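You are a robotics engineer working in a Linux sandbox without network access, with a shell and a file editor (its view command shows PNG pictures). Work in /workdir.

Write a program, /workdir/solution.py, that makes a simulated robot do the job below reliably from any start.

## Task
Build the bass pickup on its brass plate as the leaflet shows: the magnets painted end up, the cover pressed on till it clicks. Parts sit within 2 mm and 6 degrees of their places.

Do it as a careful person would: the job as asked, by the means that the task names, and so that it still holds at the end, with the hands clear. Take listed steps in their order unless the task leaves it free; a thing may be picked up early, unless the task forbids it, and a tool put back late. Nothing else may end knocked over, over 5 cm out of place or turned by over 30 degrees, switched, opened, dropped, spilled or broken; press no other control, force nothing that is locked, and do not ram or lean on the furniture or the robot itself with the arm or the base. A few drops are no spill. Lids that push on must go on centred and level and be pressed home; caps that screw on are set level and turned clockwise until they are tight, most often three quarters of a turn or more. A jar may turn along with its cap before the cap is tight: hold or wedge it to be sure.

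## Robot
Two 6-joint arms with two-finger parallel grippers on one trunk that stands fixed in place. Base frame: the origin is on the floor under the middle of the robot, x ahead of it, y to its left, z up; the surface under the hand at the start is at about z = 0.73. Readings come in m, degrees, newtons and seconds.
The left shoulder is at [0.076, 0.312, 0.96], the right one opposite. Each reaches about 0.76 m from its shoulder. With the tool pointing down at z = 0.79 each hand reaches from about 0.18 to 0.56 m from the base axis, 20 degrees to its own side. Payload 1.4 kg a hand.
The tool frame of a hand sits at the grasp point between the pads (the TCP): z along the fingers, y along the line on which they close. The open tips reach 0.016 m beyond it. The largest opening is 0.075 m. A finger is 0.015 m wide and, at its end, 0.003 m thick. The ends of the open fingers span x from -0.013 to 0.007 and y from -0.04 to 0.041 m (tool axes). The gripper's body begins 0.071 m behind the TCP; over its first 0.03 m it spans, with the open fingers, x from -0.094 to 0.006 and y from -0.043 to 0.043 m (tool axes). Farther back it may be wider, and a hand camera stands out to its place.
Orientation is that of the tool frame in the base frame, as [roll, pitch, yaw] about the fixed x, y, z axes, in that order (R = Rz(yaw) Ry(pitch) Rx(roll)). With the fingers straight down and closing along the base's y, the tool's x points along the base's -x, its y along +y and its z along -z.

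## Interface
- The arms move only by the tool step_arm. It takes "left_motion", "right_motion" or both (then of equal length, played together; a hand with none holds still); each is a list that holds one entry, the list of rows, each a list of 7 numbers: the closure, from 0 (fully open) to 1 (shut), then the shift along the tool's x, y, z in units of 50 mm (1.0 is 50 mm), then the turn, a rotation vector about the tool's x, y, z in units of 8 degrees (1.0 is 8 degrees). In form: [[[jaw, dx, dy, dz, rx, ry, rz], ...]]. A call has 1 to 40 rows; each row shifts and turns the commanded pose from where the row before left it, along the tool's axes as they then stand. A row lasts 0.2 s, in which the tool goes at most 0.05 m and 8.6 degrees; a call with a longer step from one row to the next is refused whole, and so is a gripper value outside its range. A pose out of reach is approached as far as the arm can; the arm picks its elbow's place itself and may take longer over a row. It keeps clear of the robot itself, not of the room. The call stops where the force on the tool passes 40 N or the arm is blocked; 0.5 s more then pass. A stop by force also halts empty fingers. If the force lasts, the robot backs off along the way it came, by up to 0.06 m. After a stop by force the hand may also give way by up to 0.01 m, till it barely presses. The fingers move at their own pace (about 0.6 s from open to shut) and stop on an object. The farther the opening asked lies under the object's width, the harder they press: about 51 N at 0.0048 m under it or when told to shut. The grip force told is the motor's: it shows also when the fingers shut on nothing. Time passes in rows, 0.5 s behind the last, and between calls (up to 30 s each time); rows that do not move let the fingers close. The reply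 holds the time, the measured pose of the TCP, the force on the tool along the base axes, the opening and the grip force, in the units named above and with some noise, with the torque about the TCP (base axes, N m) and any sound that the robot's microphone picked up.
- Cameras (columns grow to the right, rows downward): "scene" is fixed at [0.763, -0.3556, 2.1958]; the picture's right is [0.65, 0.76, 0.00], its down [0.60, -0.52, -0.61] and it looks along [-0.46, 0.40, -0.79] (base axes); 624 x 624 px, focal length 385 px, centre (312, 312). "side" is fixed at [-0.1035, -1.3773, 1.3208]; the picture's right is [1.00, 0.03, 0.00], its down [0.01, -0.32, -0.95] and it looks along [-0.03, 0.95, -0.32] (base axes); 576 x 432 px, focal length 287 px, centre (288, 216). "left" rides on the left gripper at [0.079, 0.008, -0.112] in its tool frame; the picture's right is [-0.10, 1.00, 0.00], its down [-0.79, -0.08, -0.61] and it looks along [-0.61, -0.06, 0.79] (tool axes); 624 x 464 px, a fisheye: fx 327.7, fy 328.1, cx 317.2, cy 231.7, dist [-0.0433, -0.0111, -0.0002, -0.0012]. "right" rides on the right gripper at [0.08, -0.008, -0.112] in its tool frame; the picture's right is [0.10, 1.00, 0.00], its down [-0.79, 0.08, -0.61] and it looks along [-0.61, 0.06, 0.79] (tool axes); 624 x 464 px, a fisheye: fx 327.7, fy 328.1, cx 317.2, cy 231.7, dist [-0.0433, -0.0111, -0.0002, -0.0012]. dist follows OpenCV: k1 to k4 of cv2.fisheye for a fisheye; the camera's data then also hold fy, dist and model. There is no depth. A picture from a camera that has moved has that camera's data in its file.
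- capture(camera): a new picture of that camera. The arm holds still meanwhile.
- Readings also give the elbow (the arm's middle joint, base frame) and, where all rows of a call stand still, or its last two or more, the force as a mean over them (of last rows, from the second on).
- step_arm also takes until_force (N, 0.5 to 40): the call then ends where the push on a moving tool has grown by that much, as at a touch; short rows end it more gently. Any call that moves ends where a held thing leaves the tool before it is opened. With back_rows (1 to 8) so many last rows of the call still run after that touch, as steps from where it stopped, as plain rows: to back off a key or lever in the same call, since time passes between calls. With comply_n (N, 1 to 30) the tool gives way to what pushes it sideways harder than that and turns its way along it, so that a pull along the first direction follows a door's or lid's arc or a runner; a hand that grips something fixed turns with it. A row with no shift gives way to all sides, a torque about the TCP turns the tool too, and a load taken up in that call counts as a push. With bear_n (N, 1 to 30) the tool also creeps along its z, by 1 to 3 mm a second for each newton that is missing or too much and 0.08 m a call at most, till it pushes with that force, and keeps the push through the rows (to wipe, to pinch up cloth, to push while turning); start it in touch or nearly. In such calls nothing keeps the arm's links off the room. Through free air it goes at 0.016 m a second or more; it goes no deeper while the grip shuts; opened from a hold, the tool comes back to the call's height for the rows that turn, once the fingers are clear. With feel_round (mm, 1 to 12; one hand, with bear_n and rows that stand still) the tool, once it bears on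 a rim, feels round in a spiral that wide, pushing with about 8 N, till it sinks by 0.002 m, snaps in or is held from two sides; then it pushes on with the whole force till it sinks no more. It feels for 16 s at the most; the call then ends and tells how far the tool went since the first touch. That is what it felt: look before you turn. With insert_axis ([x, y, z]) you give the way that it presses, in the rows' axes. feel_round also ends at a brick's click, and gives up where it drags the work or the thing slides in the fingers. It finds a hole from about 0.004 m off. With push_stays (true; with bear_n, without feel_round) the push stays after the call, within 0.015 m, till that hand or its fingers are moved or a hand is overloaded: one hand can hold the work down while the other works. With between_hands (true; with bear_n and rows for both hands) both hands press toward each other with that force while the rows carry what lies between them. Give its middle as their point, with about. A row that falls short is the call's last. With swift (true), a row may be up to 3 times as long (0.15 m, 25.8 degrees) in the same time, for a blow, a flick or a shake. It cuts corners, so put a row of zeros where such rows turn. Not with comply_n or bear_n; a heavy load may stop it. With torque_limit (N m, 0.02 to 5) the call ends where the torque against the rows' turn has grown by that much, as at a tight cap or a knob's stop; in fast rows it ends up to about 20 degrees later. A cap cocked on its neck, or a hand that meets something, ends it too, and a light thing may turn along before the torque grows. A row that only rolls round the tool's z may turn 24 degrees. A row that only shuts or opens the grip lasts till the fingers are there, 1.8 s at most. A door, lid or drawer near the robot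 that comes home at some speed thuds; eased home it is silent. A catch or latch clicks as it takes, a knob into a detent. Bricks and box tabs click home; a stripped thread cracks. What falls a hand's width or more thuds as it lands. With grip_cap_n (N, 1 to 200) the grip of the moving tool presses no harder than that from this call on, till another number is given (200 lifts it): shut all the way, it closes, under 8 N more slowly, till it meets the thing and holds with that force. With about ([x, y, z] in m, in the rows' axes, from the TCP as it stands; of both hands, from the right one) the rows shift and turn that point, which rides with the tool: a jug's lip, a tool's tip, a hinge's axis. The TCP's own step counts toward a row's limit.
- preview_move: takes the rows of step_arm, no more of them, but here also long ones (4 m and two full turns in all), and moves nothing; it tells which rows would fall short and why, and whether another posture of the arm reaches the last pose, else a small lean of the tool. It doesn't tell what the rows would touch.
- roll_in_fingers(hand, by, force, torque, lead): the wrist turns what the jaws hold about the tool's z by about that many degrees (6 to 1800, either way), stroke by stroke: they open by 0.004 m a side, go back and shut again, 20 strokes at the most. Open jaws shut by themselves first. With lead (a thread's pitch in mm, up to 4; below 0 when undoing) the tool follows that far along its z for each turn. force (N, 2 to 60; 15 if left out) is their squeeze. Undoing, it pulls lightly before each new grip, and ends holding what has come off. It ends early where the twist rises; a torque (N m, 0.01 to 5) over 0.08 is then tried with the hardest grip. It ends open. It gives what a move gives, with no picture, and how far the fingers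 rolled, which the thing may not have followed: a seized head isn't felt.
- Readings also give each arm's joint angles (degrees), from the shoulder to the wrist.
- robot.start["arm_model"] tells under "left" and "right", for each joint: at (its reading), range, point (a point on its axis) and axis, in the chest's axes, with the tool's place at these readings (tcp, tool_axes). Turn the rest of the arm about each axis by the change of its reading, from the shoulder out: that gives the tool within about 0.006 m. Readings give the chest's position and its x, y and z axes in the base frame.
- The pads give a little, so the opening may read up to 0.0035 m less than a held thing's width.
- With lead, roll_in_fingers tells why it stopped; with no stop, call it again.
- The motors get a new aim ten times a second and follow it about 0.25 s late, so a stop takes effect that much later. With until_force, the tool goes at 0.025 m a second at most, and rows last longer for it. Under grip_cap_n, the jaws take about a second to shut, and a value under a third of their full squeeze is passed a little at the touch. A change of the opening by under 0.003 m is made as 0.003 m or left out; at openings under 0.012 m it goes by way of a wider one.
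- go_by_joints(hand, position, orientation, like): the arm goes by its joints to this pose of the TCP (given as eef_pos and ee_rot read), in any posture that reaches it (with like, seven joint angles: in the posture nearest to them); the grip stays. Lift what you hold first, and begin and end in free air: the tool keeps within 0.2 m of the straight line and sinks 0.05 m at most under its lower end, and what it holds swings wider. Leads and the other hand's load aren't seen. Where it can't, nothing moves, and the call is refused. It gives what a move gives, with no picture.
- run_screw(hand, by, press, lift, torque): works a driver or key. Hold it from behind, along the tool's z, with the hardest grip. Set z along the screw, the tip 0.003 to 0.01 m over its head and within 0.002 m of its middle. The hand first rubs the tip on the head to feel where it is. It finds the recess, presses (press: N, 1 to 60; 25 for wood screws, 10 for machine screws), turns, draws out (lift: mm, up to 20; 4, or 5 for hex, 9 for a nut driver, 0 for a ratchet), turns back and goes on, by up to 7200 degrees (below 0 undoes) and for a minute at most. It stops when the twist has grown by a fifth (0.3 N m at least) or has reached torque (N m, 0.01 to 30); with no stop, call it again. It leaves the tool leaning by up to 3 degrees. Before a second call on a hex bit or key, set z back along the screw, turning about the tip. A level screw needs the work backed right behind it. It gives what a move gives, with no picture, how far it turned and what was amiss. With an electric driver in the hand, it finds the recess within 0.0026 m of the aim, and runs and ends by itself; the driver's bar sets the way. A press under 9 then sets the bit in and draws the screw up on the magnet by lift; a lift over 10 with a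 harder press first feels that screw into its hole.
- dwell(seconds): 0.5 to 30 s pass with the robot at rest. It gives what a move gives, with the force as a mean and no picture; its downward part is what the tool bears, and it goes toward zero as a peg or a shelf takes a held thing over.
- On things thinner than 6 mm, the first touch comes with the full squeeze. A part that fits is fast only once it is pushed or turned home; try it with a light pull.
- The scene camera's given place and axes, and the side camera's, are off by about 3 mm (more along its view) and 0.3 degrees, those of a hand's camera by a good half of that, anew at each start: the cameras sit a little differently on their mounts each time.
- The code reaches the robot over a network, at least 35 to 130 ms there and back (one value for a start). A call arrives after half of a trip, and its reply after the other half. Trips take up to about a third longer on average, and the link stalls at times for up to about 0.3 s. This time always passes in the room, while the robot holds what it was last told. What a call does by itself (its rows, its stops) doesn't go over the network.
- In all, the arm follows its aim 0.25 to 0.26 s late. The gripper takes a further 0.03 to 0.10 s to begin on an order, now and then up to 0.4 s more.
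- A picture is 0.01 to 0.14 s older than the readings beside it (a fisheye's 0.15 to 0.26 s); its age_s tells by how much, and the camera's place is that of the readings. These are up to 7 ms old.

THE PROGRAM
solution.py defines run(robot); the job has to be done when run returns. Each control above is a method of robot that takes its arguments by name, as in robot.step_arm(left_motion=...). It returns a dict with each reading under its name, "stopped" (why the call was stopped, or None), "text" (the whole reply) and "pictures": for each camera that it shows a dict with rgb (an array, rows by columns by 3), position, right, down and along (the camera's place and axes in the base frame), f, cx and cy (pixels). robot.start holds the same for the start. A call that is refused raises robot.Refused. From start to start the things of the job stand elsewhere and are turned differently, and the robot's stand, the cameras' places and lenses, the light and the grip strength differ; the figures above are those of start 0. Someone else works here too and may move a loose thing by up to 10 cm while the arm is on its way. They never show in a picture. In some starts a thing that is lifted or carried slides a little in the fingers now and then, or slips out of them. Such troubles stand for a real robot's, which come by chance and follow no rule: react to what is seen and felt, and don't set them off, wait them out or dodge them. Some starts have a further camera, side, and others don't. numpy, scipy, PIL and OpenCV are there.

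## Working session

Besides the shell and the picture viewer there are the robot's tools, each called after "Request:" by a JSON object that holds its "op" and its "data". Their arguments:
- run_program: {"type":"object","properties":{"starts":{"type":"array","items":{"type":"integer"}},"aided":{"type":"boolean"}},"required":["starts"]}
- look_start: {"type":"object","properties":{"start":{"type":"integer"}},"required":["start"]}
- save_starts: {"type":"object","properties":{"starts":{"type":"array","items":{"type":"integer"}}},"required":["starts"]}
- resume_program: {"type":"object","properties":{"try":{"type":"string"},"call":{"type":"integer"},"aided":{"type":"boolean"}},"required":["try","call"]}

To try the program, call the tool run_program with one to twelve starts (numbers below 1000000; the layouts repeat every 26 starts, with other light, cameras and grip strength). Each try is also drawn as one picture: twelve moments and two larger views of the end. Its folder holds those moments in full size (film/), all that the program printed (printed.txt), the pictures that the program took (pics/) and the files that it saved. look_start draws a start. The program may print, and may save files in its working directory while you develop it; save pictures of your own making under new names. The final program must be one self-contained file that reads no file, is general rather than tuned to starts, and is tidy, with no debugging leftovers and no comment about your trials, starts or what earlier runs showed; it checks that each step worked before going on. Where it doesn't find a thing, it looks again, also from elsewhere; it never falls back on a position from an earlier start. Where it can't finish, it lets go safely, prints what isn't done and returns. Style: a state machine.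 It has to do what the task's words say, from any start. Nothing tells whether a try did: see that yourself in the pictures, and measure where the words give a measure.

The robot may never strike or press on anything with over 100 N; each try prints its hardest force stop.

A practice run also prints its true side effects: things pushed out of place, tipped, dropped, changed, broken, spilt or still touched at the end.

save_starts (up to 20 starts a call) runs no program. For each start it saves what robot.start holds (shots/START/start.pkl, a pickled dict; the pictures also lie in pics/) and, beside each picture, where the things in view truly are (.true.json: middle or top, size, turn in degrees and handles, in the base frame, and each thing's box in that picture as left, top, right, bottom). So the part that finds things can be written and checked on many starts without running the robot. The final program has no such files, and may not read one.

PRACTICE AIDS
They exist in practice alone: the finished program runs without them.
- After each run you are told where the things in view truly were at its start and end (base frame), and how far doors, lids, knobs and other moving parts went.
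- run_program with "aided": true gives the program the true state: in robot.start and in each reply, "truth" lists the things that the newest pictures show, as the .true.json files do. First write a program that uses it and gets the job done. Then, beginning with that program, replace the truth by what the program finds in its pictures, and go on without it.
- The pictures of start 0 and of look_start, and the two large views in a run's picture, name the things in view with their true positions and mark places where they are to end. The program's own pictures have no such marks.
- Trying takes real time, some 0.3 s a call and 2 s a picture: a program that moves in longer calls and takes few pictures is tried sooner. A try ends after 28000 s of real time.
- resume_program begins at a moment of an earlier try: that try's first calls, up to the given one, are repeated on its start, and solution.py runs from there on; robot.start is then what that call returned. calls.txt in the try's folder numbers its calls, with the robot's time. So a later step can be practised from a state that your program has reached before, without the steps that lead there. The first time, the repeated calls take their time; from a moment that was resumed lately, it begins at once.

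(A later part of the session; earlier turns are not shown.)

Request:
{"op": "run_program", "data": {"starts": [162,188,157,166,176,167,163,172], "aided": true}}

```text
start 162: the program ran to its end; ended at 116 s after 88 calls; force stops 0; side effects: none; picture: runs/036_start162/film.png
truly, at the start (base frame, m): wound coil middle [0.627, 0.047, 0.746], turned 138.0 degrees; wound coil middle [0.56, -0.085, 0.746], turned -95.0 degrees; red pole magnet middle [0.574, 0.229, 0.749], turned -90.0 degrees; red pole magnet middle [0.526, 0.165, 0.749], turned -90.0 degrees; red pole magnet middle [0.526, 0.197, 0.749], turned -90.0 degrees; black pickup cover middle [0.445, -0.169, 0.743], turned -75.0 degrees; brass pickup plate middle [0.55, 0.05, 0.743], turned -90.0 degrees; pickup kit board middle [0.55, 0.05, 0.738], turned -90.0 degrees
truly, at the end (base frame, m): wound coil middle [0.539, 0.05, 0.749], turned 90.0 degrees; wound coil middle [0.561, 0.051, 0.749], turned -90.0 degrees; blue pole magnet middle [0.574, 0.197, 0.748], turned -90.0 degrees; red pole magnet middle [0.574, 0.229, 0.749], turned -90.0 degrees; red pole magnet middle [0.526, 0.165, 0.749], turned -90.0 degrees; blue pole magnet middle [0.526, 0.229, 0.748], turned -90.0 degrees; blue pole magnet middle [0.574, 0.165, 0.748], turned -90.0 degrees; red pole magnet middle [0.574, 0.133, 0.749], turned -90.0 degrees; red pole magnet middle [0.526, 0.197, 0.749], turned -90.0 degrees; blue pole magnet middle [0.526, 0.133, 0.748], turned -90.0 degrees; black pickup cover middle [0.445, -0.169, 0.743], turned -75.0 degrees; brass pickup plate middle [0.55, 0.05, 0.743], turned -90.0 degrees; pickup kit board middle [0.55, 0.05, 0.738], turned -90.0 degrees;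 pickup leaflet middle [0.839, 0.055, 0.863], turned -92.0 degrees; order board middle [0.545, -0.41, 0.539], turned -90.0 degrees

start 188: the program ran to its end; ended at 112 s after 88 calls; force stops 0; side effects: none; picture: runs/036_start188/film.png
truly, at the start (base frame, m): wound coil middle [0.627, 0.047, 0.746], turned 138.0 degrees; wound coil middle [0.56, -0.085, 0.746], turned -95.0 degrees; blue pole magnet middle [0.574, 0.197, 0.748], turned -90.0 degrees; red pole magnet middle [0.574, 0.229, 0.749], turned -90.0 degrees; red pole magnet middle [0.526, 0.165, 0.749], turned -90.0 degrees; blue pole magnet middle [0.526, 0.229, 0.748], turned -90.0 degrees; red pole magnet middle [0.526, 0.197, 0.749], turned -90.0 degrees; blue pole magnet middle [0.526, 0.133, 0.748], turned -90.0 degrees; black pickup cover middle [0.445, -0.169, 0.743], turned -75.0 degrees; pickup kit board middle [0.55, 0.05, 0.738], turned -90.0 degrees; brass pickup plate middle [0.55, 0.05, 0.743], turned -90.0 degrees; yellow band t-shirt middle [0.655, 0.514, 0.765], its own corners (two of the hem, then the upper outer ends) [[0.65, 0.433, 0.732], [0.632, 0.509, 0.731], [0.753, 0.53, 0.731], [0.582, 0.453, 0.733]], the middle of its top edge [0.708, 0.606, 0.732], 17% lying open
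truly, at the end (base frame, m): wound coil middle [0.539, 0.05, 0.749], turned 90.0 degrees; wound coil middle [0.562, 0.05, 0.749], turned -90.0 degrees; blue pole magnet middle [0.574, 0.197, 0.748], turned -90.0 degrees; red pole magnet middle [0.574, 0.229, 0.749], turned -90.0 degrees; red pole magnet middle [0.526, 0.165, 0.749], turned -90.0 degrees; blue pole magnet middle [0.526, 0.229, 0.748], turned -90.0 degrees; blue pole magnet middle [0.574, 0.165, 0.748], turned -90.0 degrees; red pole magnet middle [0.574, 0.133, 0.749], turned -90.0 degrees; red pole magnet middle [0.526, 0.197, 0.749], turned -90.0 degrees; blue pole magnet middle [0.526, 0.133, 0.748], turned -90.0 degrees; black pickup cover middle [0.445, -0.169, 0.743], turned -75.0 degrees; brass pickup plate middle [0.55, 0.05, 0.743], turned -90.0 degrees; pickup kit board middle [0.55, 0.05, 0.738], turned -90.0 degrees; pickup leaflet middle [0.839, 0.055, 0.863], turned -92.0 degrees

start 157: the program ran to its end; ended at 124 s after 96 calls; force stops 0; side effects: none; picture: runs/036_start157/film.png
truly, at the start (base frame, m): wound coil middle [0.604, -0.11, 0.744], turned -164.0 degrees; wound coil middle [0.483, -0.239, 0.737], turned 26.0 degrees; blue pole magnet middle [0.524, 0.147, 0.748], turned -90.0 degrees; red pole magnet middle [0.524, 0.179, 0.749], turned -90.0 degrees; red pole magnet middle [0.476, 0.115, 0.749], turned -90.0 degrees; blue pole magnet middle [0.476, 0.179, 0.748], turned -90.0 degrees; blue pole magnet middle [0.524, 0.115, 0.748], turned -90.0 degrees; red pole magnet middle [0.524, 0.083, 0.749], turned -90.0 degrees; red pole magnet middle [0.476, 0.147, 0.749], turned -90.0 degrees; blue pole magnet middle [0.476, 0.083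, 0.748], turned -90.0 degrees; black pickup cover middle [0.488, -0.121, 0.747], turned -64.0 degrees; pickup kit board middle [0.5, 0.0, 0.738], turned -90.0 degrees; brass pickup plate middle [0.5, 0.0, 0.743], turned -90.0 degrees; yellow band t-shirt middle [0.605, 0.464, 0.765], its own corners (two of the hem, then the upper outer ends) [[0.6, 0.383, 0.732], [0.582, 0.459, 0.731], [0.703, 0.48, 0.731], [0.532, 0.403, 0.733]], the middle of its top edge [0.658, 0.556, 0.732], 17% lying open
truly, at the end (base frame, m): wound coil middle [0.512, -0.001, 0.749], turned -90.0 degrees; wound coil middle [0.489, -0.001, 0.749], turned 90.0 degrees; blue pole magnet middle [0.524, 0.147, 0.748], turned -90.0 degrees; red pole magnet middle [0.524, 0.179, 0.749], turned -90.0 degrees; red pole magnet middle [0.476, 0.115, 0.749], turned -90.0 degrees; blue pole magnet middle [0.476, 0.179, 0.748], turned -90.0 degrees; blue pole magnet middle [0.524, 0.115, 0.748], turned -90.0 degrees; red pole magnet middle [0.524, 0.083, 0.749], turned -90.0 degrees; red pole magnet middle [0.476, 0.147, 0.749], turned -90.0 degrees; blue pole magnet middle [0.476, 0.083, 0.748], turned -90.0 degrees; black pickup cover middle [0.488, -0.121, 0.747], turned -64.0 degrees; brass pickup plate middle [0.5, -0.001, 0.743], turned -90.0 degrees; pickup kit board middle [0.5, 0.0, 0.738], turned -90.0 degrees; pickup leaflet middle [0.799, 0.041, 0.863], turned -86.0 degrees; yellow band t-shirt middle [0.605, 0.464, 0.765], its own corners (two of the hem, then the upper outer ends) [[0.6, 0.383, 0.732], [0.582, 0.459, 0.731], [0.703, 0.48, 0.731], [0.532, 0.403, 0.733]], the middle of its top edge [0.658, 0.556, 0.732], 17% lying open; orange cloth middle [0.669, -0.414, 0.749], its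 own corners [[0.575, -0.448, 0.731], [0.646, -0.493, 0.731], [0.696, -0.379, 0.753], [0.62, -0.387, 0.731]], 22% lying open

start 166: the program ran to its end; ended at 107 s after 78 calls; force stops 0; side effects: none; picture: runs/036_start166/film.png
truly, at the start (base frame, m): wound coil middle [0.569, -0.282, 0.746], turned -20.0 degrees; wound coil middle [0.448, -0.323, 0.741], turned -3.0 degrees; blue pole magnet middle [0.524, 0.047, 0.748], turned -90.0 degrees; red pole magnet middle [0.524, 0.079, 0.749], turned -90.0 degrees; red pole magnet middle [0.476, 0.015, 0.749], turned -90.0 degrees; blue pole magnet middle [0.476, 0.079, 0.748], turned -90.0 degrees; blue pole magnet middle [0.524, 0.015, 0.748], turned -90.0 degrees; red pole magnet middle [0.524, -0.017, 0.749], turned -90.0 degrees; red pole magnet middle [0.476, 0.047, 0.749], turned -90.0 degrees; blue pole magnet middle [0.476, -0.017, 0.748], turned -90.0 degrees; black pickup cover middle [0.448, -0.235, 0.747], turned -87.0 degrees; pickup kit board middle [0.5, -0.1, 0.738], turned -90.0 degrees; brass pickup plate middle [0.5, -0.1, 0.743], turned -90.0 degrees; yellow band t-shirt middle [0.605, 0.364, 0.765], its own corners (two of the hem, then the upper outer ends) [[0.6, 0.283, 0.732], [0.582, 0.359, 0.731], [0.703, 0.38, 0.731], [0.532, 0.303, 0.733]], the middle of its top edge [0.658, 0.456, 0.732], 17% lying open
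truly, at the end (base frame, m): wound coil middle [0.512, -0.101, 0.749], turned 90.0 degrees; wound coil middle [0.489, -0.101, 0.749], turned 90.0 degrees; blue pole magnet middle [0.524, 0.047, 0.748], turned -90.0 degrees; red pole magnet middle [0.524, 0.079, 0.749], turned -90.0 degrees; red pole magnet middle [0.476, 0.015, 0.749], turned -90.0 degrees; blue pole magnet middle [0.476, 0.079, 0.748], turned -90.0 degrees; blue pole magnet middle [0.524, 0.015, 0.748], turned -90.0 degrees; red pole magnet middle [0.524, -0.017, 0.749], turned -90.0 degrees; red pole magnet middle [0.476, 0.047, 0.749], turned -90.0 degrees; blue pole magnet middle [0.476, -0.017, 0.748], turned -90.0 degrees; black pickup cover middle [0.448, -0.235, 0.747], turned -87.0 degrees; brass pickup plate middle [0.5, -0.1, 0.743], turned -90.0 degrees; pickup kit board middle [0.5, -0.1, 0.738], turned -90.0 degrees; pickup leaflet middle [0.786, -0.054, 0.863], turned -87.0 degrees; yellow band t-shirt middle [0.605, 0.364, 0.765], its own corners (two of the hem, then the upper outer ends) [[0.6, 0.283, 0.732], [0.582, 0.359, 0.731], [0.703, 0.38, 0.731], [0.532, 0.303, 0.733]], the middle of its top edge [0.658, 0.456, 0.732], 17% lying open; red scrap dish middle [0.505, -0.148, 0.39], turned -90.0 degrees

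start 176: the program ran to its end; ended at 132 s after 91 calls; force stops 0; side effects: none; picture: runs/036_start176/film.png
truly, at the start (base frame, m): wound coil middle [0.456, 0.086, 0.746], turned 53.0 degrees; wound coil middle [0.536, -0.272, 0.742], turned -4.0 degrees; blue pole magnet middle [0.574, 0.097, 0.748], turned -90.0 degrees; red pole magnet middle [0.574, 0.129, 0.749], turned -90.0 degrees; red pole magnet middle [0.526, 0.065, 0.749], turned -90.0 degrees; blue pole magnet middle [0.526, 0.129, 0.748], turned -90.0 degrees; blue pole magnet middle [0.574, 0.065, 0.748], turned -90.0 degrees; red pole magnet middle [0.574, 0.033, 0.749], turned -90.0 degrees; red pole magnet middle [0.526, 0.097, 0.749], turned -90.0 degrees; blue pole magnet middle [0.526, 0.033, 0.748], turned -90.0 degrees; black pickup cover middle [0.498, -0.185, 0.747], turned -87.0 degrees; brass pickup plate middle [0.55, -0.05, 0.743], turned -90.0 degrees; pickup kit board middle [0.55, -0.05, 0.738], turned -90.0 degrees; yellow band t-shirt middle [0.655, 0.414, 0.765], its own corners (two of the hem, then the upper outer ends) [[0.65, 0.333, 0.732], [0.632, 0.409, 0.731], [0.753, 0.43, 0.731], [0.582, 0.353, 0.733]], the middle of its top edge [0.708, 0.506, 0.732], 17% lying open
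truly, at the end (base frame, m): wound coil middle [0.539, -0.051, 0.749], turned 90.0 degrees; wound coil middle [0.562, -0.051, 0.749], turned 90.0 degrees; blue pole magnet middle [0.574, 0.097, 0.748], turned -90.0 degrees; red pole magnet middle [0.574, 0.129, 0.749], turned -90.0 degrees; red pole magnet middle [0.526, 0.065, 0.749], turned -90.0 degrees; blue pole magnet middle [0.526, 0.129, 0.748], turned -90.0 degrees; blue pole magnet middle [0.574, 0.065, 0.748], turned -90.0 degrees; red pole magnet middle [0.574, 0.033, 0.749], turned -90.0 degrees; red pole magnet middle [0.526, 0.097, 0.749], turned -90.0 degrees; blue pole magnet middle [0.526, 0.033, 0.748], turned -90.0 degrees; black pickup cover middle [0.498, -0.185, 0.747], turned -87.0 degrees; brass pickup plate middle [0.55, -0.05, 0.743], turned -90.0 degrees; pickup kit board middle [0.55, -0.05, 0.738], turned -90.0 degrees; pickup leaflet middle [0.856, -0.102, 0.863], turned -92.0 degrees; yellow band t-shirt middle [0.655, 0.414, 0.765], its own corners (two of the hem, then the upper outer ends) [[0.65, 0.333, 0.732], [0.632, 0.409, 0.731], [0.753, 0.43, 0.731], [0.582, 0.353, 0.733]], the middle of its top edge [0.708, 0.506, 0.732], 17% lying open; orange cloth middle [0.719, -0.464, 0.749], its own corners [[0.625, -0.498, 0.731], [0.696, -0.543, 0.731], [0.746, -0.429, 0.753], [0.67, -0.437, 0.731]], 22% lying open

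start 167: the program ran to its end; ended at 135 s after 96 calls; force stops 0; side effects: none; picture: runs/036_start167/film.png
truly, at the start (base frame, m): wound coil middle [0.449, 0.131, 0.744], turned -108.0 degrees; wound coil middle [0.588, -0.166, 0.746], turned 70.0 degrees; red pole magnet middle [0.574, 0.179, 0.749], turned -90.0 degrees; red pole magnet middle [0.526, 0.115, 0.749], turned -90.0 degrees; blue pole magnet middle [0.526, 0.179, 0.748], turned -90.0 degrees; red pole magnet middle [0.526, 0.147, 0.749], turned -90.0 degrees; black pickup cover middle [0.482, -0.197, 0.747], turned 105.0 degrees; brass pickup plate middle [0.55, 0.0, 0.743], turned -90.0 degrees; pickup kit board middle [0.55, 0.0, 0.738], turned -90.0 degrees
truly, at the end (base frame, m): wound coil middle [0.54, -0.001, 0.749], turned 90.0 degrees; wound coil middle [0.562, -0.001, 0.749], turned 90.0 degrees; blue pole magnet middle [0.574, 0.147, 0.748], turned -90.0 degrees; red pole magnet middle [0.574, 0.179, 0.749], turned -90.0 degrees; red pole magnet middle [0.526, 0.115, 0.749], turned -90.0 degrees; blue pole magnet middle [0.526, 0.179, 0.748], turned -90.0 degrees; blue pole magnet middle [0.574, 0.115, 0.748], turned -90.0 degrees; red pole magnet middle [0.526, 0.147, 0.749], turned -90.0 degrees; blue pole magnet middle [0.526, 0.083, 0.748], turned -90.0 degrees; black pickup cover middle [0.482, -0.197, 0.747], turned 105.0 degrees; brass pickup plate middle [0.551, 0.0, 0.743], turned -90.0 degrees; pickup kit board middle [0.55, 0.0, 0.738], turned -90.0 degrees; pickup leaflet middle [0.83, 0.095, 0.863], turned -82.0 degrees; red scrap dish middle [0.555, -0.048, 0.39], turned -90.0 degrees; orange pick tin middle [0.5, -0.46, 0.552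], turned -95.0 degrees; horn driver magnet middle [0.56, 0.17, 0.42], turned -90.0 degrees

start 163: the program ran to its end; ended at 408 s after 185 calls; force stops 0; side effects: none; picture: runs/036_start163/film.png
truly, at the start (base frame, m): wound coil middle [0.656, -0.101, 0.742], turned -109.0 degrees; wound coil middle [0.56, -0.035, 0.746], turned -95.0 degrees; blue pole magnet middle [0.574, 0.247, 0.748], turned -90.0 degrees; red pole magnet middle [0.574, 0.279, 0.749], turned -90.0 degrees; red pole magnet middle [0.526, 0.215, 0.749], turned -90.0 degrees; blue pole magnet middle [0.526, 0.279, 0.748], turned -90.0 degrees; blue pole magnet middle [0.574, 0.215, 0.748], turned -90.0 degrees; red pole magnet middle [0.574, 0.183, 0.749], turned -90.0 degrees; red pole magnet middle [0.526, 0.247, 0.749], turned -90.0 degrees; blue pole magnet middle [0.526, 0.183, 0.748], turned -90.0 degrees; black pickup cover middle [0.498, -0.035, 0.747], turned -87.0 degrees; pickup kit board middle [0.55, 0.1, 0.738], turned -90.0 degrees; brass pickup plate middle [0.55, 0.1, 0.743], turned -90.0 degrees; orange cloth middle [0.719, -0.314, 0.749], its own corners [[0.625, -0.348, 0.731], [0.696, -0.393, 0.731], [0.746, -0.279, 0.753], [0.67, -0.287, 0.731]], 22% lying open
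truly, at the end (base frame, m): wound coil middle [0.538, 0.1, 0.749], turned 90.0 degrees; wound coil middle [0.561, 0.101, 0.749], turned -90.0 degrees; blue pole magnet middle [0.574, 0.247, 0.748], turned -90.0 degrees; red pole magnet middle [0.574, 0.279, 0.749], turned -90.0 degrees; red pole magnet middle [0.526, 0.215, 0.749], turned -90.0 degrees; blue pole magnet middle [0.526, 0.279, 0.748], turned -90.0 degrees; blue pole magnet middle [0.574, 0.215, 0.748], turned -90.0 degrees; red pole magnet middle [0.526, 0.247, 0.749], turned -90.0 degrees; blue pole magnet middle [0.526, 0.183, 0.748], turned -90.0 degrees; black pickup cover middle [0.498, -0.035, 0.747], turned -87.0 degrees; brass pickup plate middle [0.55, 0.1, 0.743], turned -90.0 degrees; pickup kit board middle [0.55, 0.1, 0.738], turned -90.0 degrees; pickup leaflet middle [0.863, 0.112, 0.863], turned -90.0 degrees; order board middle [0.545, -0.36, 0.539], turned -90.0 degrees

start 172: the program ran to its end; ended at 120 s after 86 calls; force stops 0; side effects: none; picture: runs/036_start172/film.png
truly, at the start (base frame, m): wound coil middle [0.642, 0.195, 0.746], turned 88.0 degrees; wound coil middle [0.597, -0.221, 0.743], turned 17.0 degrees; blue pole magnet middle [0.574, 0.147, 0.748], turned -90.0 degrees; red pole magnet middle [0.574, 0.179, 0.749], turned -90.0 degrees; blue pole magnet middle [0.526, 0.179, 0.748], turned -90.0 degrees; blue pole magnet middle [0.574, 0.115, 0.748], turned -90.0 degrees; red pole magnet middle [0.526, 0.147, 0.749], turned -90.0 degrees; black pickup cover middle [0.468, -0.15, 0.747], turned 96.0 degrees; pickup kit board middle [0.55, 0.0, 0.738], turned -90.0 degrees; brass pickup plate middle [0.55, 0.0, 0.743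], turned -90.0 degrees; yellow band t-shirt middle [0.655, 0.464, 0.765], its own corners (two of the hem, then the upper outer ends) [[0.65, 0.383, 0.732], [0.632, 0.459, 0.731], [0.753, 0.48, 0.731], [0.582, 0.403, 0.733]], the middle of its top edge [0.708, 0.556, 0.732], 17% lying open
truly, at the end (base frame, m): wound coil middle [0.562, 0.0, 0.749], turned 90.0 degrees; wound coil middle [0.539, -0.001, 0.749], turned 90.0 degrees; red pole magnet middle [0.526, 0.115, 0.749], turned -90.0 degrees; blue pole magnet middle [0.526, 0.179, 0.748], turned -90.0 degrees; blue pole magnet middle [0.574, 0.115, 0.748], turned -90.0 degrees; red pole magnet middle [0.574, 0.083, 0.749], turned -90.0 degrees; red pole magnet middle [0.526, 0.147, 0.749], turned -90.0 degrees; blue pole magnet middle [0.526, 0.083, 0.748], turned -90.0 degrees; black pickup cover middle [0.468, -0.15, 0.747], turned 96.0 degrees; brass pickup plate middle [0.55, 0.0, 0.743], turned -90.0 degrees; pickup kit board middle [0.55, 0.0, 0.738], turned -90.0 degrees; pickup leaflet middle [0.842, 0.054, 0.863], turned -90.0 degrees; yellow band t-shirt middle [0.655, 0.464, 0.765], its own corners (two of the hem, then the upper outer ends) [[0.65, 0.383, 0.732], [0.632, 0.459, 0.731], [0.753, 0.48, 0.731], [0.582, 0.403, 0.733]], the middle of its top edge [0.708, 0.556, 0.732], 17% lying open; orange cloth middle [0.719, -0.414, 0.749], its own corners [[0.625, -0.448, 0.731], [0.696, -0.493, 0.731], [0.746, -0.379, 0.753], [0.67, -0.387, 0.731]], 22% lying open
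```

```bash
cd /workdir; for d in runs/036_*; do echo == $d; grep -E "STATE.*(approach|drag|recover|survey|finish|set_down)|DEPTH|TEXT|LOST|GONE" $d/log.txt | cut -c1-130 | awk '/DEPTH/{printf "%s ",$2; p=1; next} {if(p)print ""; p=0; print}'; echo; done
```

```text
== runs/036_start157
STATE 13 t20 approach right coil(105.1 -110.1 12.5 y-74.3 t10.1) pitch 42 open 35 spin 0 way None 
10.0 
STATE 50 t72 approach right coil(-17.2 -239.3 5.0 y-64.4 t1.6) pitch 28 open 35 spin 0 way None 
4.7 4.7 4.2 3.8 
== runs/036_start162
STATE 13 t20 approach left coil(9.9 -135.3 14.0 y-4.8 t1.3) pitch 42 open 35 spin 0 way None 
6.7 
STATE 43 t63 approach left coil(78.1 -5.4 12.5 y48.3 t0.4) pitch 28 open 35 spin 0 way None 
6.2 5.1 6.1 3.3 
== runs/036_start163
STATE 13 t18 survey 
STATE 45 t88 approach left coil(11.1 -135.0 13.1 y-5.1 t3.3) pitch -24 open 35 spin 0 way None 
6.6 
STATE 79 t139 drag right coil(105.0 -204.6 15.8 y-20.8 t35.6) pitch 36 at [  86.39 -234.76   35.22] way [-37.2 -14.7   0. ]
STATE 91 t198 survey 
STATE 99 t216 drag right coil(108.3 -200.0 8.2 y-11.2 t35.2) pitch 42 at [  93.39 -231.85   25.21] way [-37.13 -14.88   0.  ]
STATE 110 t271 survey 
STATE 114 t278 approach right coil(71.4 -236.7 4.2 y-62.9 t1.3) pitch 48 open 35 spin 0 way None STAGE [-62.   0.]
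6.5 
STATE 134 t337 set_down 
STATE 142 t349 approach left coil(-61.3 2.6 13.7 y0.2 t0.1) pitch 0 open 35 spin -180 way None 
4.8 5.4 3.3 
== runs/036_start166
STATE 13 t19 approach right coil(68.9 -182.1 14.0 y69.9 t2.0) pitch 20 open 35 spin -180 way None 
10.1 
STATE 47 t65 approach right coil(-51.9 -226.7 7.2 y-93.1 t31.9) pitch 10 open 35 spin 0 way None 
3.6 
== runs/036_start167
STATE 13 t19 approach right coil(37.8 -166.4 14.0 y-19.4 t2.6) pitch 42 open 35 spin 0 way None 
11.7 10.2 
STATE 55 t76 approach left coil(-102.9 132.1 10.8 y-17.9 t23.0) pitch -16 open 35 spin -180 way None 
2.8 3.1 
== runs/036_start172
STATE 13 t19 approach left coil(92.1 195.3 13.6 y-1.2 t0.6) pitch 36 open 35 spin 0 way None 
6.0 
STATE 43 t64 approach right coil(48.3 -223.9 9.1 y-73.8 t19.3) pitch 28 open 35 spin 0 way None 
2.1 3.8 
== runs/036_start176
STATE 13 t20 approach right coil(-14.8 -225.6 8.5 y85.7 t30.3) pitch 42 open 30 spin -180 way None 
 look 24 r LOST corr [0. 0. 0. 0. 0. 0.] op 30.0 board:95/122,..83..,76/97 coil:144/152  
 look 27 r LOST corr [-0.09  0.19 -0.21 -0.    0.   -0.  ] op 20.7 board:94/121,..83..,73/100 coil:101/118  
8.3 
STATE 50 t78 approach right coil(-94.2 136.1 14.0 y-36.7 t0.4) pitch 28 open 35 spin 0 way None 
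5.1 3.9 
== runs/036_start188
STATE 13 t19 approach left coil(9.6 -135.3 14.0 y-4.7 t1.9) pitch 42 open 35 spin 0 way None 
6.1 
STATE 43 t61 approach left coil(78.2 -5.1 12.5 y48.3 t0.6) pitch 28 open 35 spin 0 way None 
6.2 2.7 5.6 3.2 
```

```bash
cd /workdir; cat dev/build.sh; dev/build.sh; wc -l solution.py src/*.py; awk 'length>120' solution.py | wc -l; python3 -c "import ast;ast.parse(open('solution.py').read())"; diff dev/final_v1.py solution.py
```

```text
#!/bin/bash
cd /workdir; cat src/*.py > dev/lib.py
if [ -z "$1" ]; then cp dev/lib.py solution.py; else cat dev/lib.py dev/hooks.py $1 > solution.py; fi
python3 -m py_compile solution.py
  1874 solution.py
   144 src/a_geometry.py
   208 src/b_vision.py
   174 src/c_search.py
   262 src/d_arm.py
   348 src/e_bench.py
   256 src/f_plan.py
   482 src/g_job.py
  3748 total
0
1014a1015,1017
>         for slide in box_corners([0], (0, 5, -5), (0, -4)) if fit.share < 0.55 and not part.round else ():
>             farther = view.fit(guess @ frame(slide), edges, (8, 6, 4, 3, 2), 2 * spread, mask, pivot)
>             fit = farther if farther.share > max(fit.share, 0.75) else fit
1393a1397
> NUDGE_GAINS = (1.0, 1.8)  # newtons for each millimetre off the middle
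1669c1673,1674
<             if part in self.bench.parts and arm.grips(part) and least - depth < excess < leeway:
---
>             gripped = part in self.bench.parts and arm.grips(part)
>             if gripped and least - depth < excess < leeway:
1674c1679,1680
<             missed = excess > -min(leeway, 1.5) and not arm.grips(part)
---
>             lead = (place(arm.aim, GRIP_POINT) - place(arm.reading, GRIP_POINT))[2]
>             lift = 0.8 * excess if lead * excess > 0 else 1.3 * excess - np.clip(lead, -4, 4)
1676c1682
<             if missed or part not in self.bench.parts or abs(excess) > 8:
---
>             if not gripped or abs(excess) > 8:
1678c1684
<             arm.aim_at(frame(0.8 * excess * way_out(part.pose @ move.pick)) @ arm.aim, pace=3)
---
>             arm.aim_at(frame(lift * way_out(part.pose @ move.pick)) @ arm.aim, pace=3)
1719c1725,1728
<         """Dips a tipped magnet's or the cover's low edge in, draws it to its stop, rights it and lowers it."""
---
>         """Dips a tipped magnet's or the cover's low edge in, draws it to its stop, rights it and lowers it.
> 
>         Where it catches on the way down, it is nudged toward the middle of its seat.
>         """
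1726c1735,1736
<             home = arm.aim_for(self.held_at(self.planner.drop(move, inv(arm.load_in_hand))), -0.6 * Z)
---
>             lowest = self.held_at(self.planner.drop(move, inv(arm.load_in_hand)))
>             home = arm.aim_for(lowest, -0.6 * Z)
1731,1733c1741,1745
<             if beside < 4.5 and enough < above < entry - 0.7:
<                 arm.aim_at(raised(home, -3), pace=2)
<                 beside, above = self.load_offset()
---
>             for gain in NUDGE_GAINS:
>                 if beside < 4.5 and enough < above < entry - 0.7:
>                     nudge = np.clip(gain * (self.bench.pose_of(move.goal) - part.pose)[:3, 3], -2.5, 2.5) * (1, 1, 0)
>                     arm.aim_at(arm.aim_for(lowest, nudge - 0.6 * Z), raised(home, -3), pace=2)
>                     beside, above = self.load_offset()
```

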